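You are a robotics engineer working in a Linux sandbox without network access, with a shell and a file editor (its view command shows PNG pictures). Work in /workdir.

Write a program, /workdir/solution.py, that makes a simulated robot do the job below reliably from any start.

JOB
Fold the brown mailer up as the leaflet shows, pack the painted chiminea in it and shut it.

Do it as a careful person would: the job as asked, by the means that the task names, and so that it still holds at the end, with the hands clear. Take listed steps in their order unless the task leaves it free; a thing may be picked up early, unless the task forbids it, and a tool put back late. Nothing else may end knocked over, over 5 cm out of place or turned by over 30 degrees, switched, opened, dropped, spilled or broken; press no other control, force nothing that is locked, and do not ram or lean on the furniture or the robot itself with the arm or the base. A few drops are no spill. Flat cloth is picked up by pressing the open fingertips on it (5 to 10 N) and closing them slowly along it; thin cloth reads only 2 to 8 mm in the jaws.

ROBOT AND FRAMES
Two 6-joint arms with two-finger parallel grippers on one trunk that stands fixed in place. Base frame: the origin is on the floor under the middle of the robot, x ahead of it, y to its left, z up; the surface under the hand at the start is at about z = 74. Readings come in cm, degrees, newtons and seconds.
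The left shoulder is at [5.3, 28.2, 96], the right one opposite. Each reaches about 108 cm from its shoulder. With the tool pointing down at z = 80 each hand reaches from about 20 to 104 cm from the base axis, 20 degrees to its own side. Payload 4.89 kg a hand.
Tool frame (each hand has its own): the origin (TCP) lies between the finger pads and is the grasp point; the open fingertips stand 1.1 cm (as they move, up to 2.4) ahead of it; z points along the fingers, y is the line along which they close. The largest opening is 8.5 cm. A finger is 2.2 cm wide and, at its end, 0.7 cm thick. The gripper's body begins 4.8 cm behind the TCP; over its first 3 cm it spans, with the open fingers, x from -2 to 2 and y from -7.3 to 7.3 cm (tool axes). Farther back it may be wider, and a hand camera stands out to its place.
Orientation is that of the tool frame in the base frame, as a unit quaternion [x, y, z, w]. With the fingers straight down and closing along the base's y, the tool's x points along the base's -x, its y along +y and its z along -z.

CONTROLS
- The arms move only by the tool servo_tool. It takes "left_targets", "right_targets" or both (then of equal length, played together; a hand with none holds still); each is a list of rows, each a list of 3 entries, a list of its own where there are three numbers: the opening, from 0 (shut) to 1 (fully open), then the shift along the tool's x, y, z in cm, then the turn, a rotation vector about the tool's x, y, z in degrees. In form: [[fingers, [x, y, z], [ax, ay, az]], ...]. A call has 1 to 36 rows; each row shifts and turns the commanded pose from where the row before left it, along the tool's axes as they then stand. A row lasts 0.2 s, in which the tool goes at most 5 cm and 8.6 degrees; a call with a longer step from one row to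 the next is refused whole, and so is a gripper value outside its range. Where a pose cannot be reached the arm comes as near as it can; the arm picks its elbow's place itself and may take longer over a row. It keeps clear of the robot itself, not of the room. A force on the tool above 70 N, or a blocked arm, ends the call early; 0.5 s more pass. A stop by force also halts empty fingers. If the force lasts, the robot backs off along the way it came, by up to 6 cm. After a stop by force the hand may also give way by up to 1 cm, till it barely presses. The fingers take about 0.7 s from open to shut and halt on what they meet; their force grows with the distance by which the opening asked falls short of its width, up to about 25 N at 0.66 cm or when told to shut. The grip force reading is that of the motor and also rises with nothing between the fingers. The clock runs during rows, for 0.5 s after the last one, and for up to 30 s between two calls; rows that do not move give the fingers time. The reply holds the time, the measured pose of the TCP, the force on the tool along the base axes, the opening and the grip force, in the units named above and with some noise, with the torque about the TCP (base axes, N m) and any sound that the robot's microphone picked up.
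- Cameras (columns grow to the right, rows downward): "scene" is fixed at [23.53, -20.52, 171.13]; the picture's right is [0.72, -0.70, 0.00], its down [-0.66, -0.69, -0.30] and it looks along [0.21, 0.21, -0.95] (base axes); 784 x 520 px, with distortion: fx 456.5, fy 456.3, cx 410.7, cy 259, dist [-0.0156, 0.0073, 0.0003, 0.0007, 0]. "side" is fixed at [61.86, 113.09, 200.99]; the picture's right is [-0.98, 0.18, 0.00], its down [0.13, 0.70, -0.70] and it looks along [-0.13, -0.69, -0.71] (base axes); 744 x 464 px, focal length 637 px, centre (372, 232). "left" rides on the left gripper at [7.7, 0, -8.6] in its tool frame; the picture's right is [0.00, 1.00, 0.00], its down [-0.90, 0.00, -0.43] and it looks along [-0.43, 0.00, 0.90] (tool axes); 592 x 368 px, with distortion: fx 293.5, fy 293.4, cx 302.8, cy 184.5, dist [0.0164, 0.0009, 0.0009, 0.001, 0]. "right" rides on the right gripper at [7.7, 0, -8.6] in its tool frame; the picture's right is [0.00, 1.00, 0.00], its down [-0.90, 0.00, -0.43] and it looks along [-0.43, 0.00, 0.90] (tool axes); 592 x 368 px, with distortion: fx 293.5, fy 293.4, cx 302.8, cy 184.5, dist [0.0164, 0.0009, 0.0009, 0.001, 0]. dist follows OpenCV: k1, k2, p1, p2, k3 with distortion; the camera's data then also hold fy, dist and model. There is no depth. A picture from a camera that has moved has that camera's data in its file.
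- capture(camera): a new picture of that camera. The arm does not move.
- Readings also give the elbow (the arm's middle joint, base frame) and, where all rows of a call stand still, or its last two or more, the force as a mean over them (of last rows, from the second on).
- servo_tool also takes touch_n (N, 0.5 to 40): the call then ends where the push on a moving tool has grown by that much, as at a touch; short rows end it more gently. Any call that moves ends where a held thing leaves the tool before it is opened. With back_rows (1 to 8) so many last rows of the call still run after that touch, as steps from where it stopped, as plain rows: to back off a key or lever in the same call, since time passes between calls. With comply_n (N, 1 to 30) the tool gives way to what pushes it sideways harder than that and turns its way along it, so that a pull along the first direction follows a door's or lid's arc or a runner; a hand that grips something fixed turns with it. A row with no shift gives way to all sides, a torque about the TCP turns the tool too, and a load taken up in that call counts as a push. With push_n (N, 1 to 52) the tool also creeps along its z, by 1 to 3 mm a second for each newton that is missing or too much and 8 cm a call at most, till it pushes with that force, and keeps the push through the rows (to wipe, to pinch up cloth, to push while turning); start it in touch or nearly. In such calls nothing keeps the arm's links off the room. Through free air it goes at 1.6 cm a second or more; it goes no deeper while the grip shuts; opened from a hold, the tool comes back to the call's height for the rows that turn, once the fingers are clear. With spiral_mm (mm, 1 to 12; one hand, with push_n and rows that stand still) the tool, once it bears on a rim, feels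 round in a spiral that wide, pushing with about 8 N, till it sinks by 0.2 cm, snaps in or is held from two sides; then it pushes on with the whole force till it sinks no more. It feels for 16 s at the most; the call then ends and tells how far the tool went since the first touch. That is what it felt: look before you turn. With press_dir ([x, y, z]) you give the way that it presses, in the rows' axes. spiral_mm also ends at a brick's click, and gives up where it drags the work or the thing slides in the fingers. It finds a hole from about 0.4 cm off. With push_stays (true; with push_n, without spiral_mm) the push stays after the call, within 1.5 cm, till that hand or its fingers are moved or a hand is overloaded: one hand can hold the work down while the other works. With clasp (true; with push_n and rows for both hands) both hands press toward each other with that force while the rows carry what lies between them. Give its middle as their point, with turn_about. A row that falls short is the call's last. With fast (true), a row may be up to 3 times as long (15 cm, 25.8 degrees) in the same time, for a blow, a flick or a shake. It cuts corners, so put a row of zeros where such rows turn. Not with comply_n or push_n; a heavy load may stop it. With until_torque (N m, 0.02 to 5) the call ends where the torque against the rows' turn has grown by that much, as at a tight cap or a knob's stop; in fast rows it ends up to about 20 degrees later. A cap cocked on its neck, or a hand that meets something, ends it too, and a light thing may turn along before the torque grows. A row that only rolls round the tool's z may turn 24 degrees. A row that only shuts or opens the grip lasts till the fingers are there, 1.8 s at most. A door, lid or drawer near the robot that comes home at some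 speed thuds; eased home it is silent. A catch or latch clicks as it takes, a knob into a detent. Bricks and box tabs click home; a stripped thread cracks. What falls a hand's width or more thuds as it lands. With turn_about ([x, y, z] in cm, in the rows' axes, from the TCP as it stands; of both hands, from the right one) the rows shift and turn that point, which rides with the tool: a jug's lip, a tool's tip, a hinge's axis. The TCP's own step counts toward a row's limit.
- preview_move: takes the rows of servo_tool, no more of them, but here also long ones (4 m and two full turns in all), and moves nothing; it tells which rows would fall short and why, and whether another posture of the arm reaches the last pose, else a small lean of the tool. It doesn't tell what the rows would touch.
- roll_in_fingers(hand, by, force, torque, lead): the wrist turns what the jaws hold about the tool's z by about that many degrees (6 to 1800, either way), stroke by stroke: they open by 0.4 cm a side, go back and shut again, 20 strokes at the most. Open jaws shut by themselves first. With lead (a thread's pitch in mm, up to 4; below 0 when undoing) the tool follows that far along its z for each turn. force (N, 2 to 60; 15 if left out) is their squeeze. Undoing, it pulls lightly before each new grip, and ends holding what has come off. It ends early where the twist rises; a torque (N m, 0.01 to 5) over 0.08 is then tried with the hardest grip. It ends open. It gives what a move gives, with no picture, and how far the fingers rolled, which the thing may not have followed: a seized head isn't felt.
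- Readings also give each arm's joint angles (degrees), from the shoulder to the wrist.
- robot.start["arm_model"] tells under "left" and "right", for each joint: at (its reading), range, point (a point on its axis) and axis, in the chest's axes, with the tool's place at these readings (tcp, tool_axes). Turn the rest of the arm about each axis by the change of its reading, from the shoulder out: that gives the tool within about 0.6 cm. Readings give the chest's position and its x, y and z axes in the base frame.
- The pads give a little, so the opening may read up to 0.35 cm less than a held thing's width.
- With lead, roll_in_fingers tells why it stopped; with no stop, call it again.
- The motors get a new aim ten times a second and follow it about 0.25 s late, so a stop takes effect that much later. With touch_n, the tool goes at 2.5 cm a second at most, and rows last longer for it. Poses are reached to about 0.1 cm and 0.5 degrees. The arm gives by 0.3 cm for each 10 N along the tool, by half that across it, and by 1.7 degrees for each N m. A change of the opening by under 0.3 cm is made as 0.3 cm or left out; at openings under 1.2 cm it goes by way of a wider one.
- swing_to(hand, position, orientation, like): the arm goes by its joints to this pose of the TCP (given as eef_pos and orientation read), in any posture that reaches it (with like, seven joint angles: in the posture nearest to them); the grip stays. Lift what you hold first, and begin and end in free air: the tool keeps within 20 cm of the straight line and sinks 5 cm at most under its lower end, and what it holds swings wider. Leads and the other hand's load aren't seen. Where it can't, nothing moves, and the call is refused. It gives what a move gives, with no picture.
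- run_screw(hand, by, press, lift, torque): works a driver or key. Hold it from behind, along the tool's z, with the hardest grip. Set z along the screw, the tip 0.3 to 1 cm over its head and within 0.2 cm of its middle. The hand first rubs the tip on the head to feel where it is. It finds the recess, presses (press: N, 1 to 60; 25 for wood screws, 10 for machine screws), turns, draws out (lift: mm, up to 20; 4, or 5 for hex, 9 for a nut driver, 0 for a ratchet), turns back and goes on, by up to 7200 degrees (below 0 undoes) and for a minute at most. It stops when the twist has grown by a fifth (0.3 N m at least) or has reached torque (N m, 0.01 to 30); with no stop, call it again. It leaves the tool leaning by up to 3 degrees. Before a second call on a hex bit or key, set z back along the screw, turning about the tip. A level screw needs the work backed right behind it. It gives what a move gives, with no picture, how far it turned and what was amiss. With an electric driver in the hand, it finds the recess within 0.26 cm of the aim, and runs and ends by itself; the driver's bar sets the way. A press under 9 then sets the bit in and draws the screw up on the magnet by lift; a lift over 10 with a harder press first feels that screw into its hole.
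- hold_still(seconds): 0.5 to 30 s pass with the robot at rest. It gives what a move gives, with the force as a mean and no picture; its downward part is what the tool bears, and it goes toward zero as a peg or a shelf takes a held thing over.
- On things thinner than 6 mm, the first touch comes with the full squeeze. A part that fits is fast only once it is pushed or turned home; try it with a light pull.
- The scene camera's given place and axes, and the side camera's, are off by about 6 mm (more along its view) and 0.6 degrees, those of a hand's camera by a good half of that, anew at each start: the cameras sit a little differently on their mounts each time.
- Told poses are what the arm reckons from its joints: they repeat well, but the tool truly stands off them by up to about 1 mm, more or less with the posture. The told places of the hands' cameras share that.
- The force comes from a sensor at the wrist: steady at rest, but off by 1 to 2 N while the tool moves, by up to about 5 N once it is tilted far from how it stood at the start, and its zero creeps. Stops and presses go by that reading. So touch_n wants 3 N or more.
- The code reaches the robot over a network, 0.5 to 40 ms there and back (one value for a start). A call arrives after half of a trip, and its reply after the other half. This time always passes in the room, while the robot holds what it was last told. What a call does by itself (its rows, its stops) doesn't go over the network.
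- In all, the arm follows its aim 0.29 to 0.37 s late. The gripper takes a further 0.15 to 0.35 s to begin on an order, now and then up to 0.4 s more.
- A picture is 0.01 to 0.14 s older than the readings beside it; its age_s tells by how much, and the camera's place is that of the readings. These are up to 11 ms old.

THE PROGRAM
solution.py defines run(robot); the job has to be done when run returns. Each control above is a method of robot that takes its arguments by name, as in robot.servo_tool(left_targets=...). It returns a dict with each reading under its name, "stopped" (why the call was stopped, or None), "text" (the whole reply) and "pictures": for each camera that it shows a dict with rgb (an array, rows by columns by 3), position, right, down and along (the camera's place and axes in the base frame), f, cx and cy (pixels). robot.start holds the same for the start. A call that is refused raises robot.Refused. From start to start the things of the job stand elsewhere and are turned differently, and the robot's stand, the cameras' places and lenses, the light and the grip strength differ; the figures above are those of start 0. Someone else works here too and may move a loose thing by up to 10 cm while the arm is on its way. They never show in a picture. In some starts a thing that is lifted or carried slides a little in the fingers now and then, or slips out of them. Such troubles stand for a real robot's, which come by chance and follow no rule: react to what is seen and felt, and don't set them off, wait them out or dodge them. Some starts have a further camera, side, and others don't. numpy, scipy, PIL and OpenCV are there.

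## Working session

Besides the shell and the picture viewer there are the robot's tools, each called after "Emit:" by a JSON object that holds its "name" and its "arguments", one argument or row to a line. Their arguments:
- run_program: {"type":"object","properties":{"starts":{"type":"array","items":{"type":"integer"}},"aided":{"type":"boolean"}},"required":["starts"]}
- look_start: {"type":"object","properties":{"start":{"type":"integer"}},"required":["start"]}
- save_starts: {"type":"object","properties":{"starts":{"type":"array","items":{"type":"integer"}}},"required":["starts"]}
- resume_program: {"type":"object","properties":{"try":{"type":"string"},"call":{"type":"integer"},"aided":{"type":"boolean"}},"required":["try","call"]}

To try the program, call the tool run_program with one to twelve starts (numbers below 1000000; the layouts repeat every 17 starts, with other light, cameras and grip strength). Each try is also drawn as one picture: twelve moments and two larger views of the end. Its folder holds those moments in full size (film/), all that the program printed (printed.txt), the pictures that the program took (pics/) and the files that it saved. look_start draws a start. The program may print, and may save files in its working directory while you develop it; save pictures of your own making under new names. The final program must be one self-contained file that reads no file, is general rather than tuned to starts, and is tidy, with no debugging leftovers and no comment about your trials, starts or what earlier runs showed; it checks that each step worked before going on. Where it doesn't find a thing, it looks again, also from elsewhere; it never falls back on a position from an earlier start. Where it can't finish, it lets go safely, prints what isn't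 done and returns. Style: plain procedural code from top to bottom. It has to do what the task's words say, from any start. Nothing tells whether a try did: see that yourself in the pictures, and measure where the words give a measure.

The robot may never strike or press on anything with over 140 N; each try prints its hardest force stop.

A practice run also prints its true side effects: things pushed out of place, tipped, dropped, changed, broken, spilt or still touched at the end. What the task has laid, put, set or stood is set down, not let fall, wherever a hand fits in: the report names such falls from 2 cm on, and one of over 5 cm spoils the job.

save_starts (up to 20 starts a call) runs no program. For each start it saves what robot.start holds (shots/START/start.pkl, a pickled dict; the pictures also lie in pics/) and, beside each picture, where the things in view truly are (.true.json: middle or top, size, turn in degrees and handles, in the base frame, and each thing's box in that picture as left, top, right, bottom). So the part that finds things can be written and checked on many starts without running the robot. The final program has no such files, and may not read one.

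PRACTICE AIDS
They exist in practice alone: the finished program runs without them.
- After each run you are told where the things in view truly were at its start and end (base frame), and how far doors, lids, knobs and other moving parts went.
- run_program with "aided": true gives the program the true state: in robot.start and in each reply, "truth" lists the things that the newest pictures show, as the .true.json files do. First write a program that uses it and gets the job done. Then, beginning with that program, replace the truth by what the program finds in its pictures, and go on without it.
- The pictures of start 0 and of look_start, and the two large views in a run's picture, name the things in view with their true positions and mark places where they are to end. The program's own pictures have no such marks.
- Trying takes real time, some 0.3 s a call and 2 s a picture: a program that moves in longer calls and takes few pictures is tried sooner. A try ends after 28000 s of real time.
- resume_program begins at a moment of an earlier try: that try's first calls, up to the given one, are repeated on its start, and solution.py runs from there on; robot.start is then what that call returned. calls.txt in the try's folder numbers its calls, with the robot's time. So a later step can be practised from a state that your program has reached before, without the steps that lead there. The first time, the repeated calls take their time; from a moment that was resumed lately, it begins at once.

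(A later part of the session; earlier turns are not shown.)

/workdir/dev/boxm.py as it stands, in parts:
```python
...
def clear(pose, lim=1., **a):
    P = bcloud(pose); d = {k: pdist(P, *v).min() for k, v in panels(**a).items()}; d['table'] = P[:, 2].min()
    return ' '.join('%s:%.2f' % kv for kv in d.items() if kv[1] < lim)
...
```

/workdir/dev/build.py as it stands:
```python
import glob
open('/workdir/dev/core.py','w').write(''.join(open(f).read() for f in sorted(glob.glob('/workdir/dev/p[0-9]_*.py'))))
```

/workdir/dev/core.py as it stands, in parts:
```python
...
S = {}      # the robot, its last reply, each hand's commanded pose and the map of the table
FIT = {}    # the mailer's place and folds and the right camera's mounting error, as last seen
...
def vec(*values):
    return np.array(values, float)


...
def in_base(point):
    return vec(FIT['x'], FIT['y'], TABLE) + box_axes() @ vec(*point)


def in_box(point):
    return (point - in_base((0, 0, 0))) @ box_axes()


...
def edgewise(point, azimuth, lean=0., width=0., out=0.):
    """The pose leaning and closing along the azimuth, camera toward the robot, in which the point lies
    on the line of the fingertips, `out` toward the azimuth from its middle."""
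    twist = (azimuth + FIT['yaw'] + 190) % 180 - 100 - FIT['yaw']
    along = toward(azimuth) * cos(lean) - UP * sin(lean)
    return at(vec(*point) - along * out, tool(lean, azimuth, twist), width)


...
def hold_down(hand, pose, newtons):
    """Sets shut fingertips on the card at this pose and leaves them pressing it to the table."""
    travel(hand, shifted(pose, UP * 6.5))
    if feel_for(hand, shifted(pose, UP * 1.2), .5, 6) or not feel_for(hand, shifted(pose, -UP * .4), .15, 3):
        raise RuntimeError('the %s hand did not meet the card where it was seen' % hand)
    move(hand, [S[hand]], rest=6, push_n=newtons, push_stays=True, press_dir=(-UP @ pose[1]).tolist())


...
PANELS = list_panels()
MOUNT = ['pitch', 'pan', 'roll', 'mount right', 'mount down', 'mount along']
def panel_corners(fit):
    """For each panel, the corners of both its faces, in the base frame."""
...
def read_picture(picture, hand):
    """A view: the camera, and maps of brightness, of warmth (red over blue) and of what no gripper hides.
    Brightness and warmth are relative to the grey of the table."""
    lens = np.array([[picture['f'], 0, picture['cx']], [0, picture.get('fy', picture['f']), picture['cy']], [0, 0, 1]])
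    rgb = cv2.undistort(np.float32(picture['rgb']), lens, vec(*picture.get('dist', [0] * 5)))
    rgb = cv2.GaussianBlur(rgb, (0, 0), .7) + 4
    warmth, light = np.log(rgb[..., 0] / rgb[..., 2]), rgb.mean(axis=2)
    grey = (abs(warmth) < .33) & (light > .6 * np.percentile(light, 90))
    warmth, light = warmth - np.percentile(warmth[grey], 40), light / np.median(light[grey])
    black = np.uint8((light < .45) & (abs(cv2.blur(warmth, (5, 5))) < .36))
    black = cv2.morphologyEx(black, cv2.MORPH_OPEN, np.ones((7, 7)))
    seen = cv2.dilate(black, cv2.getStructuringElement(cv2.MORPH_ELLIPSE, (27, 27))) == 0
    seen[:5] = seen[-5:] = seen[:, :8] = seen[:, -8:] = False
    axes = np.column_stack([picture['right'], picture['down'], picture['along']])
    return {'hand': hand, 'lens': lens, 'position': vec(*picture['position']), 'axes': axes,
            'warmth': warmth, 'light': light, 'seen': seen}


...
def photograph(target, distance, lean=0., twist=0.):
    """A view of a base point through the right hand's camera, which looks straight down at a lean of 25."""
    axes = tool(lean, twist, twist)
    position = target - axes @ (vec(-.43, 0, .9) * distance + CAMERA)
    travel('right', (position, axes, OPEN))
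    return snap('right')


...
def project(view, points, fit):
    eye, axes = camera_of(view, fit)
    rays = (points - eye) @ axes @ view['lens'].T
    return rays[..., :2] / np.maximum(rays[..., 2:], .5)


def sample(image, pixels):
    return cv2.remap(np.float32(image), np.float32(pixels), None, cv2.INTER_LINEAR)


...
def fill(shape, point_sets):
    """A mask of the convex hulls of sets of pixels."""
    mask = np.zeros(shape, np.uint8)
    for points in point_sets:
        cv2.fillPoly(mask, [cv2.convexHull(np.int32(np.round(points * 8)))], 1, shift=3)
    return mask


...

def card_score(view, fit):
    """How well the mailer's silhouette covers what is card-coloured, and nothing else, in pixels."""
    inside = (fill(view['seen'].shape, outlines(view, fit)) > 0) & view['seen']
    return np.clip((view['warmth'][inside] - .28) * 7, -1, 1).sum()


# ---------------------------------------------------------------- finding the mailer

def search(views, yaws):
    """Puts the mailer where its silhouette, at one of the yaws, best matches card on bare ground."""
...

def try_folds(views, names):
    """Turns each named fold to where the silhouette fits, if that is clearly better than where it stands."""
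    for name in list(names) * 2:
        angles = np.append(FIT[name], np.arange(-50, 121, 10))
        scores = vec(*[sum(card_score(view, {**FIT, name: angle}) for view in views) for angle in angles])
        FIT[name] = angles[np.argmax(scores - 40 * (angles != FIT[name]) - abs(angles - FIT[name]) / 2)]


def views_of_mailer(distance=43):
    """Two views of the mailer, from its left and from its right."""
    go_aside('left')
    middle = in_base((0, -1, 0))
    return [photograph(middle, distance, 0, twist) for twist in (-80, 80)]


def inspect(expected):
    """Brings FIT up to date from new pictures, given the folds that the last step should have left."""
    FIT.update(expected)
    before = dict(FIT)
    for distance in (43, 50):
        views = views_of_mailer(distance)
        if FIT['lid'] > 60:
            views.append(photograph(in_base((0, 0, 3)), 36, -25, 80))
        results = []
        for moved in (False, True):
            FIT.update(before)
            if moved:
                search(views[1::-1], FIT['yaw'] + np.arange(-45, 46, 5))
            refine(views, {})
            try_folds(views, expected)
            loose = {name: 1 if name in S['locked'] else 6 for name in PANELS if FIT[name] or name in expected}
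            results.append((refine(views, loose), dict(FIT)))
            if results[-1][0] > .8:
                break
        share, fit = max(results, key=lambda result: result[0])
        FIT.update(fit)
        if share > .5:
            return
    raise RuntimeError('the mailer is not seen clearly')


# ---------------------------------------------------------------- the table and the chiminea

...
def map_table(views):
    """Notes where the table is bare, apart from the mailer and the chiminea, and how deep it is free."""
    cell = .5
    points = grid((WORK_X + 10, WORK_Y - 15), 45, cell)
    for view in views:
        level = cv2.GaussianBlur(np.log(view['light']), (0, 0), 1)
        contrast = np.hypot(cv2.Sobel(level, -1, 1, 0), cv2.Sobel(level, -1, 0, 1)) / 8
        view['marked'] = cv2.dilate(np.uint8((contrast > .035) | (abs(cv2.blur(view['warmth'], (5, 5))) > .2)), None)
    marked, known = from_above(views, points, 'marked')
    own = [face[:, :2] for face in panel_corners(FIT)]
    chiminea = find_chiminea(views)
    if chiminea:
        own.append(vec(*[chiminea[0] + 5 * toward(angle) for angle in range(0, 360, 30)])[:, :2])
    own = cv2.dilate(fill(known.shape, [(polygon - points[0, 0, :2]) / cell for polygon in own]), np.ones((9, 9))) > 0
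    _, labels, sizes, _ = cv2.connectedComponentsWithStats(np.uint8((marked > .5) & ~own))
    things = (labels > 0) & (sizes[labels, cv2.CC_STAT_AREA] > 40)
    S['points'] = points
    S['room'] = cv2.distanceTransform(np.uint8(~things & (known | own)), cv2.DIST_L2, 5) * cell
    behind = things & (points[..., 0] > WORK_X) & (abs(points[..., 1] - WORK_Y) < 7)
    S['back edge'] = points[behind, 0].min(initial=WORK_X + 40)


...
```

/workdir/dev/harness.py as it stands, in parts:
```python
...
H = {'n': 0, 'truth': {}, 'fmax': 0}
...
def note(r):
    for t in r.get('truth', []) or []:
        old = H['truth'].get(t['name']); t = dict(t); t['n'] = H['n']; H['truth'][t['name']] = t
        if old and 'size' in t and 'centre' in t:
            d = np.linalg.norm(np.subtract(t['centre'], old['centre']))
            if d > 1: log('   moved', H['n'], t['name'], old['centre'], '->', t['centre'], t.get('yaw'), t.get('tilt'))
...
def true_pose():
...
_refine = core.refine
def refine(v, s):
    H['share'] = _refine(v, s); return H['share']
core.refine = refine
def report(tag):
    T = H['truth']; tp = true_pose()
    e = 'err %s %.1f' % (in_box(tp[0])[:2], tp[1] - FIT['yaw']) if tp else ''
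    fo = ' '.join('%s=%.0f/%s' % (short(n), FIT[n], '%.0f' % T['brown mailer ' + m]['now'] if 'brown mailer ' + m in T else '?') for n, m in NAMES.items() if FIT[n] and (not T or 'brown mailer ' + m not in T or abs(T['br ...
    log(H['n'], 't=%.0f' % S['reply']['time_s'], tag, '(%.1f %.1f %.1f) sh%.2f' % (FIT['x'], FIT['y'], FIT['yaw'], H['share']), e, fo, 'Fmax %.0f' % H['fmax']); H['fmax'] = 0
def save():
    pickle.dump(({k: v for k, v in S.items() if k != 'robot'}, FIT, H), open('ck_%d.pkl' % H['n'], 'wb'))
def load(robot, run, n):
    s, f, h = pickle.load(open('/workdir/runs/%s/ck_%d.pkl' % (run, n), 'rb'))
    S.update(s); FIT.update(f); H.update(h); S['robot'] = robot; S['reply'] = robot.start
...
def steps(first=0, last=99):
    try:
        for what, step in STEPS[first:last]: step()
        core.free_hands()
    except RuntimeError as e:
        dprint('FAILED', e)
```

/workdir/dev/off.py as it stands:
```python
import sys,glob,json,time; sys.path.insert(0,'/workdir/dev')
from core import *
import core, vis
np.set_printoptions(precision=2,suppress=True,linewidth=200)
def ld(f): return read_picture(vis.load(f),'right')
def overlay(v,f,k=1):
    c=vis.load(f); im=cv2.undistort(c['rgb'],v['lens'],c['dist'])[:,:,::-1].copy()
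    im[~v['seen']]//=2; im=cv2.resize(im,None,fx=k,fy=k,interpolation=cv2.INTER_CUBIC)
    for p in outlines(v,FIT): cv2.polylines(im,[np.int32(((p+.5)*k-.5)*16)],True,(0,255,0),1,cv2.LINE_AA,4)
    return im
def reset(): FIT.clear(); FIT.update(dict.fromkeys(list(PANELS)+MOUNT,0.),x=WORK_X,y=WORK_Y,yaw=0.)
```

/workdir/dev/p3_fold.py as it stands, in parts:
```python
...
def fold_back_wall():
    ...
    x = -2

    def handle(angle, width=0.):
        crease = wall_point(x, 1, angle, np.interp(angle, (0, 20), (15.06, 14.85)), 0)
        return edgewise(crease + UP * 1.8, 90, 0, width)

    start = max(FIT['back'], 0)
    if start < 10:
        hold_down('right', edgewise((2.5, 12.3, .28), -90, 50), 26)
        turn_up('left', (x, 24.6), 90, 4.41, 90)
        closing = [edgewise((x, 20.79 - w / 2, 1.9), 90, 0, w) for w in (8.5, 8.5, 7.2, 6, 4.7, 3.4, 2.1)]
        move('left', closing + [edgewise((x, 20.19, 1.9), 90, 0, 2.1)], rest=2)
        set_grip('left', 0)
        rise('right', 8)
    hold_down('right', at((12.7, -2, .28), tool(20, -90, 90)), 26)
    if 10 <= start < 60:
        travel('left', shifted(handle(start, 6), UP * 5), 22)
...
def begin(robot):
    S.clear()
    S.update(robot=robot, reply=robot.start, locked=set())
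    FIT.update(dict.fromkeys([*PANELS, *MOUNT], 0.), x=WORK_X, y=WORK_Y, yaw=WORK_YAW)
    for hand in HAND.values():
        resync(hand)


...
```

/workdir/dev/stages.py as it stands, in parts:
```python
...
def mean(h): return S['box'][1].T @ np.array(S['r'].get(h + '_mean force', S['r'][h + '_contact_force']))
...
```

```bash
cd /workdir && cat > dev/reinspect.py <<'EOF'
# usage: reinspect.py RUN N  -> repeats the inspection that began after call N offline
import sys, pickle, os; sys.path.insert(0,'/workdir/dev')
from off import *
def pics_after(run, n):
    calls=[l.split() for l in open('runs/%s/calls.txt'%run)]
    caps=[int(c[0]) for c in calls if c[-1]=='capture']
    fs=[f for f in sorted(glob.glob('runs/%s/pics/*.png'%run)) if '/000_' not in f]
    caps=caps[len(caps)-len(fs):]
    return [f for c,f in zip(caps,fs) if c>n]
def redo(run, n, out=None):
    fit,exp,locked=pickle.load(open('runs/%s/pre_%d.pkl'%(run,n),'rb'))
    FIT.clear(); FIT.update(fit); S['locked']=locked
    fs=pics_after(run,n); used=[]
    def photo(*a,**k):
        f=fs[len(used)]; used.append((f,ld(f))); return used[-1][1]
    core.photograph=photo; core.go_aside=lambda h:None
    t=time.time()
    try: core.inspect(exp)
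    except RuntimeError as e: print(e)
    print(n,'%.2f %.2f %.2f'%(FIT['x'],FIT['y'],FIT['yaw']),{k:round(FIT[k],1) for k in PANELS if FIT[k]},'%.1fs'%(time.time()-t))
    if out: cv2.imwrite(out,np.vstack([overlay(v,f,2)[60:-60,150:-150] for f,v in used]))
    return used
if __name__=='__main__':
    run=os.path.basename(glob.glob('runs/%s*'%sys.argv[1])[0])
    for n in sys.argv[2:]: redo(run,int(n),'/tmp/a.png')
EOF
python dev/build.py; python dev/reinspect.py 066 25 71 92 81
```

```text
25 31.03 16.05 -79.40 {} 0.3s
71 31.16 16.05 -78.87 {'front': np.float64(96.3), 'right front ear': np.float64(-43.4), 'left front ear': np.float64(-44.0)} 0.5s
92 30.91 10.02 -89.73 {'front': np.float64(90.3), 'back': np.float64(7.7), 'lid': np.float64(-15.8), 'tuck': np.float64(25.3), 'right front ear': np.float64(-43.1), 'right back ear': np.float64(-6.1), 'left front ear': np.float64(-43.1), 'left back ear': np.float64(-13.6)} 0.6s
81 31.02 10.02 -89.73 {'front': np.float64(90.0), 'right front ear': np.float64(-43.2), 'left front ear': np.float64(-43.6)} 0.3s
```

View /tmp/a.png

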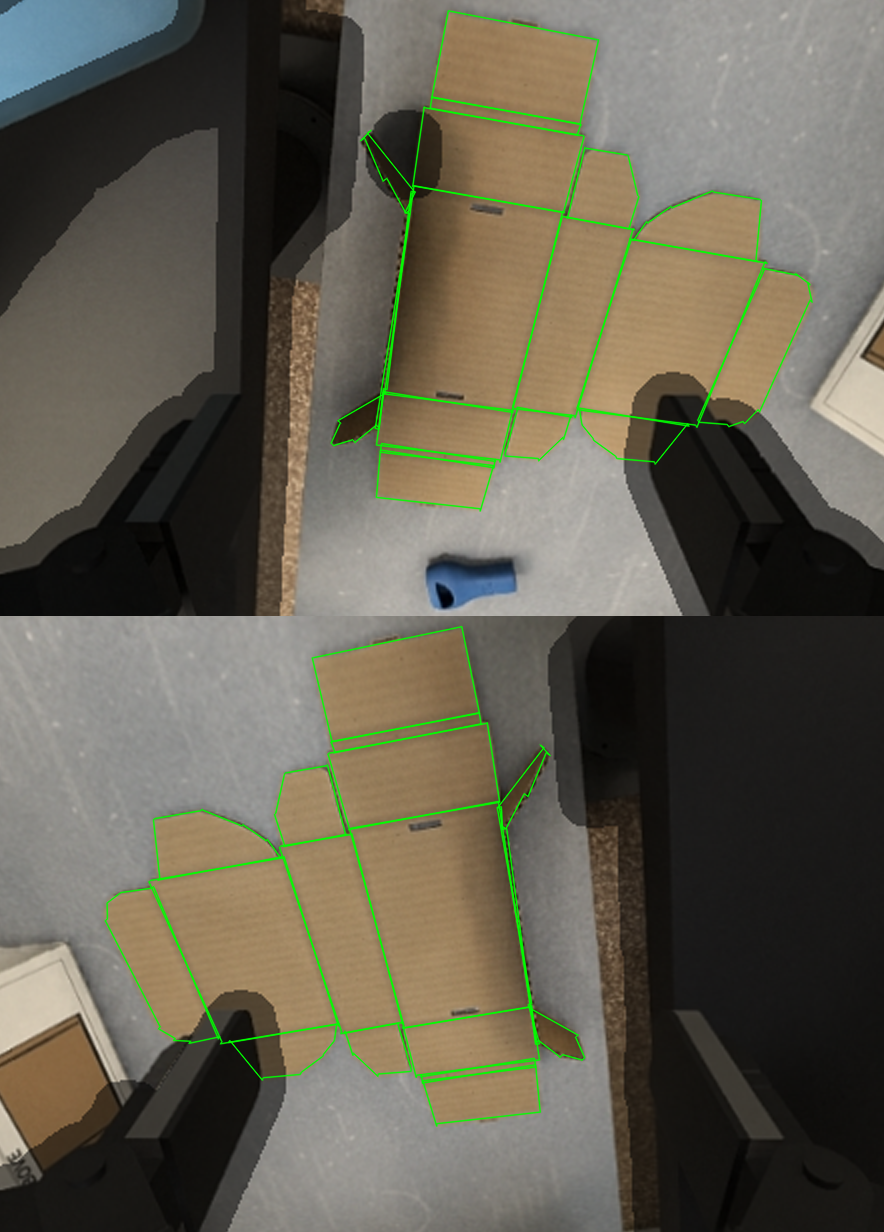

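```bash
cd /workdir && cat > /tmp/t2.py <<'EOF'
import sys; sys.path.insert(0,'/workdir/dev')
from off import *
import harness as h
for s in (22,27,29,30,20):
  fs=[f for f in sorted(glob.glob('runs/065_start%d/pics/*.png'%s)) if '/000' not in f]
  T=json.load(open('runs/065_start%d/truth.json'%s))
  for t in T.values(): t['n']=0
  h.H['truth']=T; tp=h.true_pose()
  for g in ((0,1,2),(4,5,6)):
    reset(); V=[ld(fs[i]) for i in g]
    search(V[:1],range(-180,180,5))
    q=refine(V[:1],{}); q2=refine(V,dict.fromkeys(MOUNT,.35))
    print(s,'%.0f'%FIT['yaw'],'box',in_box(tp[0])[:2],'base',(tp[0]-in_base((0,0,0)))[:2],'%.2f'%(tp[1]-FIT['yaw']),vec(*[FIT[k] for k in MOUNT]))
EOF
python /tmp/t2.py; python - <<'EOF'
import json
T=json.load(open('/workdir/runs/065_start22/truth.json'))
for k in ('brown mailer','brown mailer lid','brown mailer tuck flap','brown mailer front wall','brown mailer back wall'): print(T[k])
EOF
```

```text
22 -7 box [ 0.18 -0.09] base [ 0.17 -0.11] 0.05 [0.13 0.   0.07 0.18 0.16 0.1 ]
22 -7 box [-0.03 -0.09] base [-0.04 -0.08] -0.25 [ 0.06 -0.06  0.27 -0.11 -0.36  0.16]
27 -67 box [0.2  0.03] base [ 0.1  -0.17] 0.18 [ 0.3  -0.28  0.09 -0.03  0.07  0.29]
27 -67 box [-0.01 -0.03] base [-0.03  0.  ] 0.23 [-0.05  0.01  0.12  0.39  0.07 -0.28]
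29 -38 box [-0.07  0.09] base [0.01 0.12] -0.08 [ 0.28  0.09 -0.07 -0.28 -0.33 -0.2 ]
29 -38 box [-0.02  0.01] base [-0.01  0.02] -0.07 [ 0.   -0.13  0.02  0.07  0.21  0.01]
30 3 box [-0.14 -0.02] base [-0.14 -0.03] 0.37 [ 0.17 -0.1  -0.13  0.16 -0.29  0.54]
30 3 box [ 0.09 -0.03] base [ 0.09 -0.03] 0.42 [-0.05  0.13  0.02  0.09 -0.01 -0.35]
20 -67 box [-0.01  0.06] base [0.05 0.03] 0.12 [-0.42  0.42  0.03  0.13 -0.14  0.07]
20 -66 box [-0.  0.] base [0. 0.] -0.21 [ 0.03  0.1  -0.23  0.05 -0.22 -0.25]
{'name': 'brown mailer', 'centre': [47.0, 20.1, 74.1], 'size': [16.6, 10.3, 0.3], 'yaw': -7.0, 'tilt': 0, 'foot_top_z': [74.0, 74.3], 'n': 17}
{'name': 'brown mailer lid', 'centre': [48.9, 35.2, 74.1], 'moves': 'turns', 'axis': [0.99, -0.13, 0.0], 'pivot': [48.3, 30.3, 74.1], 'now': -0.0, 'shut_open': [90.0, 0.0], 'n': 17}
{'name': 'brown mailer tuck flap', 'centre': [49.9, 42.3, 74.1], 'handles': [[50.0, 43.7, 74.1]], 'moves': 'turns', 'axis': [0.99, -0.13, 0.0], 'pivot': [49.6, 40.1, 74.1], 'now': -0.0, 'shut_open': [90.0, 0.0], 'n': 15}
{'name': 'brown mailer front wall', 'centre': [46.0, 12.5, 74.1], 'moves': 'turns', 'axis': [-0.99, 0.13, 0.0], 'pivot': [46.3, 15.0, 74.1], 'now': 0.0, 'shut_open': [90.0, 0.0], 'n': 17}
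{'name': 'brown mailer back wall', 'centre': [48.0, 27.8, 74.1], 'moves': 'turns', 'axis': [0.99, -0.13, 0.0], 'pivot': [47.6, 25.2, 74.1], 'now': -0.0, 'shut_open': [90.0, 0.0], 'n': 17}
```

```bash
cd /workdir && python - <<'EOF'
import re
p='dev/p2_see.py'; s=open(p).read()
old=s[s.index('def inspect(expected):'):s.index('# ---------------------------------------------------------------- the table and the chiminea')]
new='''def inspect(expected):
    """Brings FIT up to date from new pictures, given the folds that the last step should have left."""
    guesses = [{**FIT, **expected}] + [dict(FIT)] * bool(expected)
    for distance in (43, 50):
        views = views_of_mailer(distance)
        if guesses[0]['lid'] > 60:
            views.append(photograph(in_base((0, 0, 3)), 36, -25, 80))
        results = []
        for moved in (False, True):
            for guess in guesses:
                FIT.update(guess)
                if moved:
                    search(views[1::-1], FIT['yaw'] + np.arange(-45, 46, 5))
                refine(views, {})
                try_folds(views, expected)
                share = refine(views, {name: 1 if name in S['locked'] else 6 for name in PANELS if guesses[0][name]})
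                results.append((share * sum(card_score(view, FIT) for view in views), share, dict(FIT)))
            _, share, fit = max(results, key=lambda result: result[0])
            if share > .8:
                break
        FIT.update(fit)
        if share > .5:
            return
    raise RuntimeError('the mailer is not seen clearly')


'''
open(p,'w').write(s.replace(old,new))
p='dev/p3_fold.py'; s=open(p).read()
s=s.replace("hold_down('right', edgewise((2.5, 12.3, .28), -90, 50), 26)","hold_down('right', edgewise((1.5, 12.3, .28), 0, 45), 26)")
open(p,'w').write(s)
p='dev/harness.py'; s=open(p).read()
s=s.replace("""    H['share'] = _refine(v, s); return H['share']""","""    q = _refine(v, s); H.setdefault('shares', {})[FIT['x']] = q; return q""").replace("H['share'])","H['shares'].get(FIT['x'], -1))").replace("H['fmax'] = 0\ndef save","H['fmax'] = 0; H['shares'] = {}\ndef save")
open(p,'w').write(s)
EOF
python dev/build.py; python dev/reinspect.py 066 25 71 92 81
cat > dev/res.sh <<'EOF'
#!/bin/bash
# res.sh RUN N FIRST [LAST] -> solution.py that resumes from a checkpoint
cd /workdir; python dev/build.py
R=$(basename runs/$1*)
cat > solution.py <<EOT
import sys; sys.path.insert(0,'/workdir/dev')
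import harness as h
def run(robot):
    h.load(robot,'$R',$2); h.steps($3,${4:-99})
EOT
EOF
cat > dev/full.sh <<'EOF'
#!/bin/bash
cd /workdir; python dev/build.py
cat > solution.py <<EOT
import sys; sys.path.insert(0,'/workdir/dev')
import harness as h
def run(robot):
    h.note(robot.start); h.begin(robot); h.steps(0,${1:-99})
EOT
EOF
chmod +x dev/*.sh; dev/res.sh 066 86 1
```

```text
25 31.03 16.05 -79.40 {} 0.2s
71 31.16 16.05 -78.87 {'front': np.float64(96.4), 'right front ear': np.float64(-43.6), 'left front ear': np.float64(-44.5)} 0.7s
92 30.91 10.02 -89.72 {'front': np.float64(90.2), 'back': np.float64(0.6), 'lid': np.float64(-0.6), 'tuck': np.float64(0.0), 'right front ear': np.float64(-43.2), 'right back ear': np.float64(-0.3), 'left front ear': np.float64(-43.1), 'left back ear': np.float64(0.4)} 0.9s
81 31.02 10.02 -89.73 {'front': np.float64(90.0), 'right front ear': np.float64(-43.2), 'left front ear': np.float64(-43.6)} 0.2s
```

Emit:
{"name": "resume_program", "arguments": {
  "try": "066_start33",
  "call": 86,
  "aided": true
}}

```text
start 33: the program ran to its end; ended at 621 s after 157 calls; force stops 0; side effects: none; picture: runs/067_start33/film.png
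truly, at the start (base frame, cm): brown mailer middle [30.9, 16.0, 74.1], turned -79.0 degrees; painted chiminea middle [38.6, -10.2, 75.3], turned -70.0 degrees; brown mailer inside top [31.3, 16.1, 74.3], turned -79.0 degrees; mailer leaflet middle [70.3, 26.6, 87.3], turned -94.0 degrees; brown mailer left lid wing middle [44.3, 27.7, 74.1], turned to 0.0 degrees (shut 90.0, open 0.0); brown mailer tuck flap middle [52.9, 20.2, 74.1], turned to -0.0 degrees (shut 90.0, open 0.0); brown mailer left back ear middle [36.4, 27.5, 74.1], turned to 0.0 degrees (shut 90.0, open 0.0); brown mailer right lid wing middle [47.6, 10.0, 74.1], turned to 0.0 degrees (shut 90.0, open 0.0); brown mailer lid middle [45.9, 18.8, 74.1], turned to -0.0 degrees (shut 90.0, open 0.0); brown mailer right back ear middle [40.2, 7.4, 74.1], turned to 0.0 degrees (shut 90.0, open 0.0); brown mailer right inner wall middle [33.9, -0.3, 74.1], turned to 0.0 degrees (shut 90.0, open 0.0); brown mailer left inner wall middle [27.8, 32.3, 74.1], turned to -0.0 degrees (shut 90.0, open 0.0); brown mailer right wall top middle [33.4, 2.5, 74.1], turned to -0.0 degrees (shut 90.0, open 0.0); brown mailer left wall top middle [28.3, 29.6, 74.1], turned to -0.0 degrees (shut 90.0, open 0.0); brown mailer back wall middle [38.5, 17.5, 74.1], turned to -0.0 degrees (shut 90.0, open 0.0); brown mailer left outer wall middle [28.9, 26.7, 74.1], turned to -0.0 degrees (shut 90.0, open 0.0)
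truly, at the end (base frame, cm): brown mailer middle [46.2, 10.0, 74.1], turned -90.0 degrees; painted chiminea middle [36.3, -17.1, 75.3], turned -71.0 degrees; brown mailer inside top [46.6, 10.0, 74.3], turned -90.0 degrees; brown mailer tuck flap middle [57.0, 9.9, 90.2], turned to 4.8 degrees (shut 90.0, open 0.0); brown mailer right lid wing middle [54.0, 0.9, 83.8], turned to -1.0 degrees (shut 90.0, open 0.0); brown mailer lid middle [54.0, 10.0, 83.7], turned to -21.6 degrees (shut 90.0, open 0.0); brown mailer right front ear middle [43.0, 2.4, 76.7], turned to 98.6 degrees (shut 90.0, open 0.0); brown mailer right back ear middle [49.2, 2.3, 76.7], turned to 96.3 degrees (shut 90.0, open 0.0); brown mailer front wall middle [40.8, 10.1, 76.7], turned to 85.6 degrees (shut 90.0, open 0.0); brown mailer right outer wall middle [46.1, -0.9, 74.2], turned to 0.0 degrees (shut 90.0, open 0.0); brown mailer left lid wing middle [54.1, 19.0, 83.8], turned to 0.2 degrees (shut 90.0, open 0.0); brown mailer right wall top middle [46.1, -3.8, 74.2], turned to 1.1 degrees (shut 90.0, open 0.0); brown mailer back wall middle [51.5, 10.0, 76.7], turned to 85.2 degrees (shut 90.0, open 0.0); brown mailer right inner wall middle [46.0, -6.6, 74.2], turned to -0.0 degrees (shut 90.0, open 0.0); brown mailer left inner wall middle [46.3, 26.6, 74.2], turned to -0.0 degrees (shut 90.0, open 0.0); brown mailer left wall top middle [46.3, 23.8, 74.2], turned to -0.0 degrees (shut 90.0, open 0.0)
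truly, parts that move: brown mailer left lid wing turns from 90 (shut) to 0 (open) degrees: 0 at the start, 0 to 0.2 on the way, 0.2 at the end; brown mailer tuck flap turns from 90 (shut) to 0 (open) degrees: -0 at the start, -37.1 to 89.5 on the way, 4.8 at the end; brown mailer left back ear turns from 90 (shut) to 0 (open) degrees: 0 at the start, -78.8 to 168.1 on the way, 94.8 at the end; brown mailer right lid wing turns from 90 (shut) to 0 (open) degrees: 0 at the start, -10.1 to 0.5 on the way, -1 at the end; brown mailer lid turns from 90 (shut) to 0 (open) degrees: -0 at the start, -45.8 to 8.6 on the way, -21.6 at the end; brown mailer right back ear turns from 90 (shut) to 0 (open) degrees: 0 at the start, -78.8 to 170.5 on the way, 96.3 at the end; brown mailer right inner wall turns from 90 (shut) to 0 (open) degrees: 0 at the start, 0 to 0 on the way, -0 at the end; brown mailer left inner wall turns from 90 (shut) to 0 (open) degrees: -0 at the start, -0 to -0 on the way, -0 at the end
FAILED could not fold the right front ear
```

```bash
cd /workdir && cat runs/067_start33/dev.txt | cut -c1-260
```

```text
134 t=308 fold the back wall (31.0 10.2 -89.4) sh0.98 err [-0.01 -0.15] -0.1 F=90/90 B=95/96 L=-20/-21 T=4/5 Lbe=-45/-45 Rbe=-45/-45 Fmax 44
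   moved 138 brown mailer [31.0, 10.2, 74.2] -> [39.5, 10.0, 74.2] -90.0 0
144 t=335 slide the mailer into place (39.7 9.9 -90.1) sh0.98 err [ 0.03 -0.18] -0.1 F=90/89 B=93/93 L=-21/-22 Fmax 2
159 t=379 fold the right back ear (39.7 9.9 -90.2) sh0.98 err [-0.01 -0.14] -0.0 F=90/89 B=86/86 L=-21/-22 Rbe=91/96 Fmax 21
173 t=418 fold the left back ear (39.7 10.0 -90.2) sh0.97 err [ 0.02 -0.18] -0.0 F=90/89 B=85/85 L=-21/-22 Lbe=91/95 Rbe=92/96 Fmax 21
   moved 177 brown mailer [39.8, 9.9, 74.2] -> [46.0, 10.0, 74.1] -90.0 0
183 t=444 slide the mailer into place (46.2 10.0 -90.1) sh0.92 err [ 0.03 -0.16] -0.0 F=90/90 B=85/85 L=-22/-22 Lbe=92/95 Rbe=93/96 Fmax 1
198 t=488 fold the right front ear (46.2 10.0 -90.2) sh0.93 err [ 0.   -0.16] -0.1 F=88/87 B=85/85 L=-21/-22 Rfe=12/94 Rbe=94/96 Fmax 20
213 t=533 fold the right front ear (46.3 10.0 -90.2) sh0.93 err [ 0.01 -0.16] -0.1 F=88/86 B=85/85 L=-21/-22 Rfe=13/99 Fmax 21
228 t=577 fold the right front ear (46.3 10.0 -90.3) sh0.93 err [ 0.04 -0.19] -0.1 F=87/86 B=85/85 L=-21/-22 Rfe=15/99 Fmax 21
243 t=621 fold the right front ear (46.3 10.0 -90.4) sh0.93 err [ 0.   -0.16] -0.1 F=87/86 B=85/85 L=-21/-22 Rfe=16/99 Fmax 21
>> 243 FAILED could not fold the right front ear
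```

View /workdir/runs/067_start33/film.png

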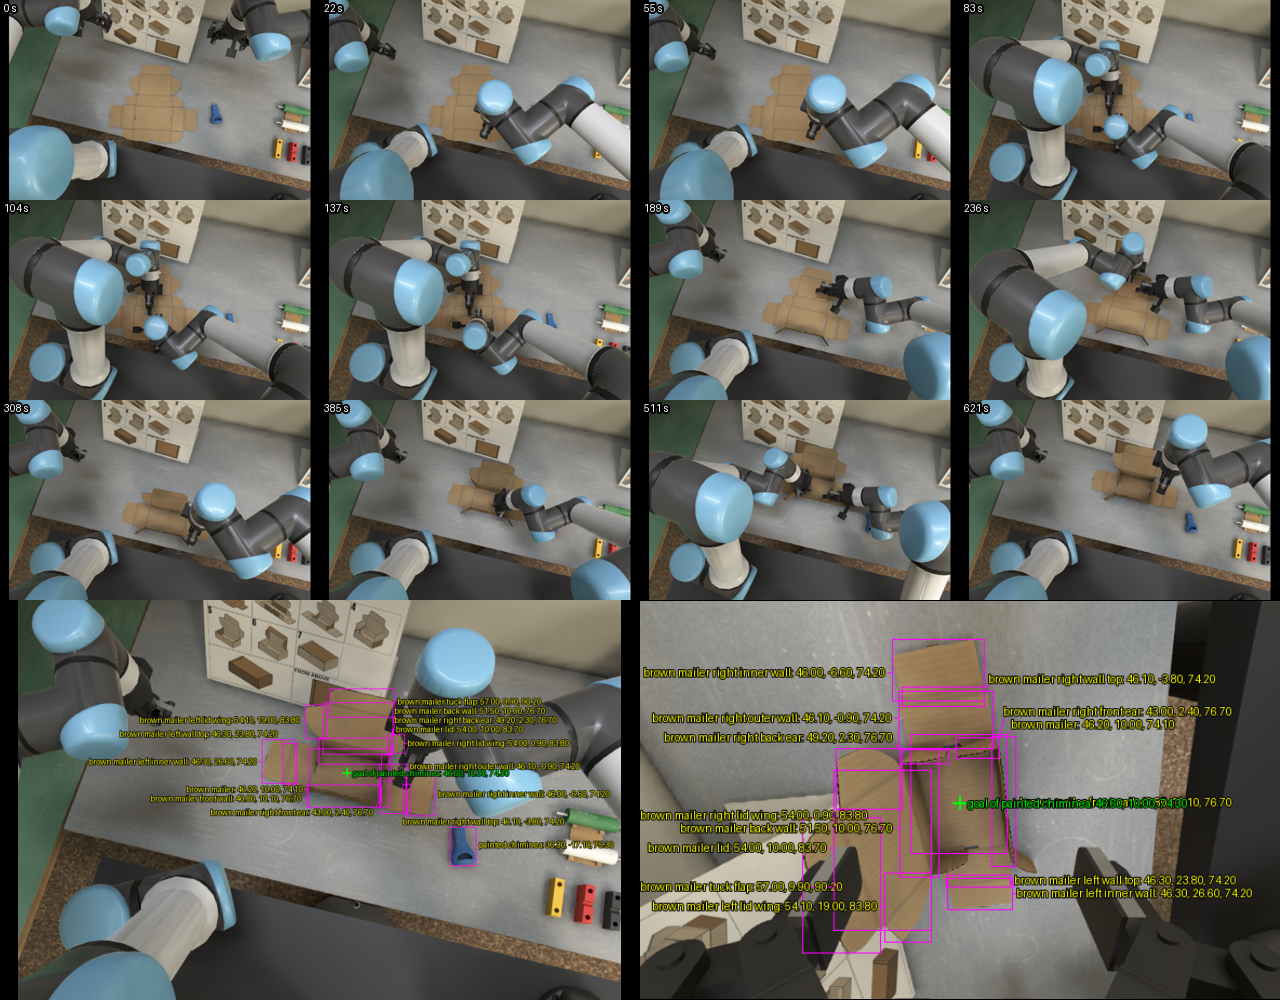

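```bash
cd /workdir && ls runs/067_start33/pre*; python dev/reinspect.py 067 194
```

```text
runs/067_start33/pre_130.pkl
runs/067_start33/pre_140.pkl
runs/067_start33/pre_155.pkl
runs/067_start33/pre_169.pkl
runs/067_start33/pre_179.pkl
runs/067_start33/pre_194.pkl
runs/067_start33/pre_209.pkl
runs/067_start33/pre_224.pkl
runs/067_start33/pre_239.pkl
194 46.22 10.00 -90.15 {'front': np.float64(88.3), 'back': np.float64(84.9), 'lid': np.float64(-21.5), 'tuck': np.float64(4.6), 'right front ear': np.float64(11.5), 'right back ear': np.float64(93.6), 'left front ear': np.float64(-43.6), 'left back ear': np.float64(93.1)} 0.6s
```

View /tmp/a.png

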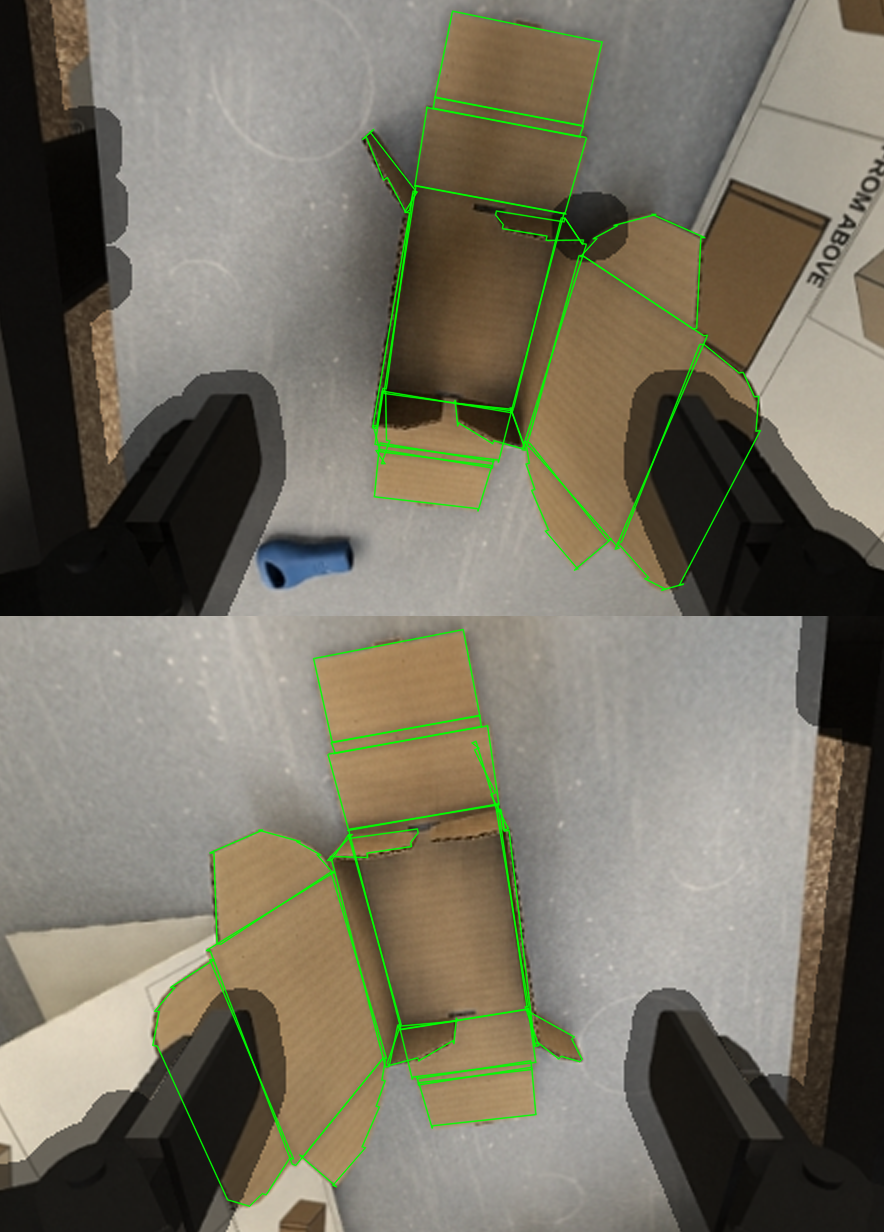

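```bash
cd /workdir && cat > /tmp/t3.py <<'EOF'
import sys; sys.path.insert(0,'/workdir/dev')
from reinspect import *
def contrast(view):
    level = cv2.GaussianBlur(np.log(view['light']), (0, 0), .6)
    return cv2.GaussianBlur(np.hypot(cv2.Sobel(level, -1, 1, 0), cv2.Sobel(level, -1, 0, 1)) / 8,(0,0),.8)
def edge_score(view, fit, name):
    c=panel_corners(fit)[list(PANELS).index(name)]
    mid=(c[::2]+c[1::2])/2
    pts=np.vstack([np.linspace(a,b,int(np.linalg.norm(a-b)*4)+2)[1:] for a,b in zip(mid,mid[1:])])
    px=project(view,pts,fit)[None]
    return (np.minimum(sample(view['c'],px),.1)*sample(view['seen'],px)).mean()*1000
for n in (130,155,169,194,239):
    V=[v for f,v in redo('067_start33',n)]
    for v in V: v['c']=contrast(v)
    A=np.arange(-50,131,5)
    for name in PANELS:
        if 'ear' in name or ('wing' in name and n==239):
            sc=np.array([sum(edge_score(v,{**FIT,name:a},name) for v in V) for a in A])
            o=sc[abs(A-A[sc.argmax()])>15]
            print('   ',name,A[sc.argmax()],'%.0f vs %.0f @%d'%(sc.max(),o.max(),A[sc==o.max()][0]))
EOF
python /tmp/t3.py | cut -c1-100
```

```text
130 31.01 10.15 -89.36 {'front': np.float64(90.1), 'back': np.float64(95.3), 'lid': np.float64(-20.2
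    right front ear -45 175 vs 114 @0
    right back ear -10 103 vs 84 @-45
    left front ear -45 135 vs 66 @95
    left back ear -40 111 vs 110 @-15
155 39.68 9.92 -90.19 {'front': np.float64(89.8), 'back': np.float64(86.1), 'lid': np.float64(-21.3)
    right front ear -45 166 vs 98 @0
    right back ear 95 177 vs 103 @115
    left front ear -45 183 vs 89 @-5
    left back ear -45 124 vs 100 @-20
169 39.72 9.95 -90.19 {'front': np.float64(89.8), 'back': np.float64(85.0), 'lid': np.float64(-21.2)
    right front ear -45 170 vs 106 @0
    right back ear 95 177 vs 101 @115
    left front ear -45 182 vs 88 @-5
    left back ear 95 147 vs 71 @75
194 46.22 10.00 -90.15 {'front': np.float64(88.3), 'back': np.float64(84.9), 'lid': np.float64(-21.5
    right front ear 95 176 vs 100 @75
    right back ear 95 178 vs 97 @115
    left front ear -45 173 vs 81 @-25
    left back ear 95 139 vs 70 @115
239 46.34 10.03 -90.35 {'front': np.float64(86.7), 'back': np.float64(84.7), 'lid': np.float64(-21.2
    right front ear 95 179 vs 108 @115
    right back ear 95 180 vs 102 @115
    right wing 0 106 vs 76 @130
    left front ear -45 170 vs 84 @-25
    left back ear 95 139 vs 72 @75
    left wing 0 91 vs 65 @130
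```

```bash
cd /workdir && cat > dev/lg2.py <<'EOF'
# lg2.py RUN a b [both]: condensed harness log
import sys,glob,re
f=glob.glob('/workdir/runs/%s*/log.txt'%sys.argv[1])[0]; a,b=int(sys.argv[2]),int(sys.argv[3]); both=len(sys.argv)>4
last={}
for l in open(f):
    n=int(l.split()[0][1:])
    if not a<=n<=b: continue
    p=l.rstrip().split('|'); head=p[0].split()
    if head[2]=='capture': continue
    hands=[re.sub(r'\s+',' ',x).replace('[ ','[').replace(' ]',']').strip() for x in p[1:-1] if both or x.startswith('*')]
    ang=dict(re.findall(r'(\w+)=(-?\d+)',p[-1])); rest=re.sub(r'\w+=-?\d+ ?','',p[-1]).strip()
    ch=' '.join('%s=%s'%(k,v) for k,v in ang.items() if last.get(k)!=v); last.update(ang)
    print(head[0],head[1],'/'.join(x.split(':')[0][:10] for x in head[3:5]),*hands,ch,re.sub(r'\s+',' ',rest) if rest!=last.get('r') else ''); last['r']=rest
EOF
python dev/lg2.py 067 112 160
```

```text
#112 t=240 travel/hold_down *r [12.65 -2.04 6.76] F[-0.2 0.9 0.9] w0.00 F=90 T=90 Rfe=-44 box [-0.1 -0. ] 0 t0
#113 t=242 feel_for/hold_down *r [12.68 -2. 1.45] F[0. 0.5 0.6] w0.00  
#114 t=244 feel_for/hold_down *r [12.67 -2. 0.68] F[0.2 -0. 1.5] w0.00  box [-0.1 -0. ] 0 t0 stopped in row 8 (right hand): the force on the to
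#115 t=246 hold_down/fold_back_ *r [12.67 -2. 0.58] F[4.5 -1.3 22.1] w0.00 T=89 box [-0.1 -0. ] 0 t0
#116 t=252 fold_back_/until_done *l [-2.15 -3.42 14.36] F[3. -1.4 4.8] w0.32 B=119 L=9 T=-37 Lfe=-44 box [-0.2 -0.1] 0 t0
#117 t=261 until_done/raise_wall L=8 
#118 t=264 fold_back_/until_done *l [-2.19 9.06 16.43] F[0.6 -0.2 0.2] w4.20 B=70 T=6 
#119 t=266 fold_back_/until_done *l [-2.24 18.09 21.15] F[0.9 0.4 -0.3] w0.00 B=67 T=5 
#120 t=270 fold_back_/until_done *l [2.88 2.43 3.3] F[-0.6 4.8 1.4] w0.00 B=133 L=-3 Rw=-4 box [-0.2 -0.1] 1 t0
#121 t=271 overfold/fold_back_ *l [2.89 2.11 2.99] F[-2.3 5.5 10.5] w0.00 B=139 L=-9 Lbe=-4 Rbe=-5 Rw=-10 
#122 t=272 overfold/fold_back_ *l [2.89 1.95 2.8] F[-3.6 5.8 16.8] w0.00 B=142 L=-14 Lbe=-10 Rbe=-10 
#123 t=274 overfold/fold_back_ *l [2.89 1.79 2.58] F[-5.3 6.4 24.3] w0.00 B=145 L=-19 Lbe=-17 Rbe=-17 Rw=-9 
#124 t=275 overfold/fold_back_ *l [2.9 1.65 2.37] F[-5.4 4.7 31.6] w0.00 B=148 L=-24 Lbe=-26 Rbe=-26 Rw=-8 
#125 t=276 overfold/fold_back_ *l [2.92 1.54 2.17] F[-6.1 3.8 38.4] w0.00 B=151 L=-29 Lbe=-35 Rbe=-35 
#126 t=278 overfold/fold_back_ *l [2.93 1.47 1.8] F[-5.3 1.3 44.] w0.00 B=156 L=-36 Lbe=-52 Rbe=-52 Rw=-6 
#127 t=288 fold_back_/until_done B=163 L=-46 Lbe=-79 Rbe=-79 Rw=-5 
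#128 t=292 fold_back_/until_done *l [2.86 19.69 22.09] F[0.7 -0. -1.3] w0.00 B=96 L=-21 Rbe=-45 
#129 t=296 go_aside/fold_back_ *l [-35.97 11.07 21.65] F[0.4 -0.1 -0.3] w0.00 Lbe=-45 
#130 t=298 fold_back_/until_done *r [15.61 -5.01 13.74] F[1.2 0.1 1.] w0.00  
#131 t=303 travel/photograph *r [-10.57 -2.63 28.04] F[-0.3 -0.2 0.1] w8.50  
#133 t=308 travel/photograph *r [10.58 -2.99 28.94] F[-0.7 -0.5 0.1] w8.50  
#135 t=315 travel/slide_mail *r [2.59 -5.05 7.03] F[-0.6 0. 0.6] w3.43  box [-0. -0.1] 0 t0
#136 t=318 feel_for/slide_mail *r [2.59 -5.14 1.62] F[-1.2 0. 0.5] w3.43  
#137 t=321 set_grip/slide_mail *r [2.59 -5.14 1.55] F[-1. 0. 0.5] w0.28 B=95 box [-0. -0.] 0 t0
#138 t=323 slide_mail/until_done *r [2.74 3.32 1.62] F[-0.8 -0.4 0.5] w0.28 F=89 B=94 L=-22 box [0.2 8.5] -1 t0
#139 t=325 set_grip/slide_mail *r [2.63 -5.16 1.68] F[-1.1 -0.5 0.4] w3.39 B=93 box [ 0.1 -0. ] 0 t0
#140 t=326 rise/slide_mail *r [2.63 -5.15 10.71] F[-0.4 -0.4 0.4] w3.39  
#141 t=330 travel/photograph *r [-10.69 -2.92 28.99] F[-1. -0.3 0.7] w8.50  
#143 t=335 travel/photograph *r [10.65 -2.83 28.99] F[-0.6 -0. 0.6] w8.50  
#145 t=339 go_aside/hold_floor *r [30.04 2.39 22.98] F[-0.6 -0.2 0.8] w8.50  box [ 0. -0.2] 0 t0
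#146 t=343 travel/hold_down *l [-1.56 -1.11 6.73] F[2.1 0.7 -0.1] w0.00  
#147 t=346 feel_for/hold_down *l [-1.5 -1.37 1.41] F[1.7 0.3 -0.2] w0.00  
#148 t=348 feel_for/hold_down *l [-1.53 -1.36 0.74] F[1.5 0.3 0.6] w0.00  box [ 0. -0.2] 0 t0 stopped in row 7 (left hand): the force on the too
#149 t=350 hold_down/hold_floor *l [-1.51 -1.36 0.69] F[1. -3.3 18.6] w0.00  box [ 0. -0.2] 0 t0
#150 t=353 travel/fold_ear *r [16.95 11.48 4.51] F[-0.3 0.2 0.2] w0.00  
#151 t=358 fold_ear/until_done *r [4.66 3.25 1.02] F[0.6 -0.5 1.1] w0.00 B=88 Rbe=170 
#152 t=360 until_done/fold_ears  
#153 t=362 fold_ear/until_done *r [6.73 1.21 8.43] F[0.8 -0.2 0.6] w0.00 B=86 Rbe=96 
#154 t=365 go_aside/fold_ear *r [30.03 2.46 21.65] F[0.3 -0.7 0.3] w0.00  
#155 t=370 go_aside/fold_ear *l [-36.03 2.03 20.99] F[1. 0. -0.2] w0.00  
#156 t=374 travel/photograph *r [-10.69 -2.84 28.7] F[-1.1 -0.1 0.7] w8.50  
#158 t=379 travel/photograph *r [10.66 -2.71 29.03] F[-0.3 0. 0.5] w8.50  
#160 t=382 travel/hold_down *r [1.47 -1.33 6.83] F[-0.7 0.5 0.8] w0.00  
```

```bash
cd /workdir && python - <<'EOF'
p='dev/p2_see.py'; s=open(p).read()
s=s.replace('''    """A view: the camera, and maps of brightness, of warmth (red over blue) and of what no gripper hides.
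    Brightness and warmth are relative to the grey of the table."""''','''    """A view: the camera, and maps of warmth (red over blue, relative to the grey of the table), of contrast
    and of what no gripper hides."""''')
s=s.replace('''    axes = np.column_stack([picture['right'], picture['down'], picture['along']])
    return {'hand': hand, 'lens': lens, 'position': vec(*picture['position']), 'axes': axes,
            'warmth': warmth, 'light': light, 'seen': seen}''','''    level = cv2.GaussianBlur(np.log(light), (0, 0), .8)
    contrast = cv2.blur(np.hypot(cv2.Sobel(level, -1, 1, 0), cv2.Sobel(level, -1, 0, 1)) / 8, (3, 3))
    axes = np.column_stack([picture['right'], picture['down'], picture['along']])
    return {'hand': hand, 'lens': lens, 'position': vec(*picture['position']), 'axes': axes,
            'warmth': warmth, 'contrast': contrast, 'seen': seen}''')
old=s[s.index('def card_score'):s.index('# ---------------------------------------------------------------- finding the mailer')]
new='''def fit_score(views, fit, names):
    """How well the silhouette covers what is card-coloured and nothing else, in pixels, with a bonus
    for the named panels where their outlines run along edges in the pictures."""
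    corners, score = dict(zip(PANELS, panel_corners(fit))), 0
    for view in views:
        inside = (fill(view['seen'].shape, [project(view, each, fit) for each in corners.values()]) > 0) & view['seen']
        score += np.clip((view['warmth'][inside] - .28) * 7, -1, 1).sum()
        for name in names:
            rim = (corners[name][::2] + corners[name][1::2]) / 2
            points = np.vstack([np.linspace(a, b, int(4 * np.linalg.norm(a - b)) + 2) for a, b in zip(rim, rim[1:])])
            pixels = project(view, points[None], fit)
            score += 2000 * np.mean(np.minimum(sample(view['contrast'], pixels), .1) * sample(view['seen'], pixels))
    return score


'''
s=s.replace(old,new)
old=s[s.index('def try_folds'):s.index('def views_of_mailer')]
new='''def try_folds(views, names):
    """Turns each named fold to where it fits the pictures best, if that is clearly better than where it stands."""
    for name in list(names) * min(len(names), 2):
        angles = np.append(FIT[name], np.arange(-50, 121, 5))
        scores = vec(*[fit_score(views, {**FIT, name: angle}, [name]) for angle in angles])
        FIT[name] = angles[np.argmax(scores - 20 * (angles != FIT[name]) - abs(angles - FIT[name]) / 2)]


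'''
s=s.replace(old,new)
s=s.replace("results.append((share * sum(card_score(view, FIT) for view in views), share, dict(FIT)))","results.append((min(share, .8) * fit_score(views, FIT, expected), share, dict(FIT)))")
s=s.replace('''        level = cv2.GaussianBlur(np.log(view['light']), (0, 0), 1)
        contrast = np.hypot(cv2.Sobel(level, -1, 1, 0), cv2.Sobel(level, -1, 0, 1)) / 8
        view['marked'] = cv2.dilate(np.uint8((contrast > .035) | (abs(cv2.blur(view['warmth'], (5, 5))) > .2)), None)''','''        view['marked'] = cv2.dilate(np.uint8((view['contrast'] > .035) | (abs(cv2.blur(view['warmth'], (5, 5))) > .2)), None)''')
open(p,'w').write(s)
EOF
sed -i 's/{k:round(FIT\[k\],1) for k in PANELS if FIT\[k\]}/" ".join("%s=%.0f"%("".join(w[0] for w in k.split()),FIT[k]) for k in PANELS if FIT[k])/' dev/reinspect.py
python dev/build.py; python dev/reinspect.py 066 71 92;  python dev/reinspect.py 067 130 155 169 194 239; dev/res.sh 067 183 2
```

```text
71 31.16 16.05 -78.87 f=96 rfe=-43 lfe=-44 1.1s
92 30.91 10.01 -89.72 f=90 b=8 l=-11 t=5 rfe=-43 rbe=-8 lfe=-43 lbe=-8 1.5s
130 31.01 10.15 -89.36 f=90 b=95 l=-20 t=4 rfe=-44 rbe=-45 lfe=-43 lbe=-45 1.5s
155 39.68 9.92 -90.19 f=90 b=86 l=-21 t=5 rfe=-44 rbe=95 lfe=-43 lbe=-46 0.6s
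169 39.72 9.95 -90.19 f=90 b=85 l=-21 t=4 rfe=-44 rbe=92 lfe=-43 lbe=91 0.6s
194 46.22 10.00 -90.15 f=88 b=85 l=-21 t=5 rfe=95 rbe=94 lfe=-44 lbe=93 0.6s
239 46.34 10.03 -90.35 f=87 b=85 l=-21 t=4 rfe=95 rbe=97 lfe=-44 lbe=95 0.6s
```

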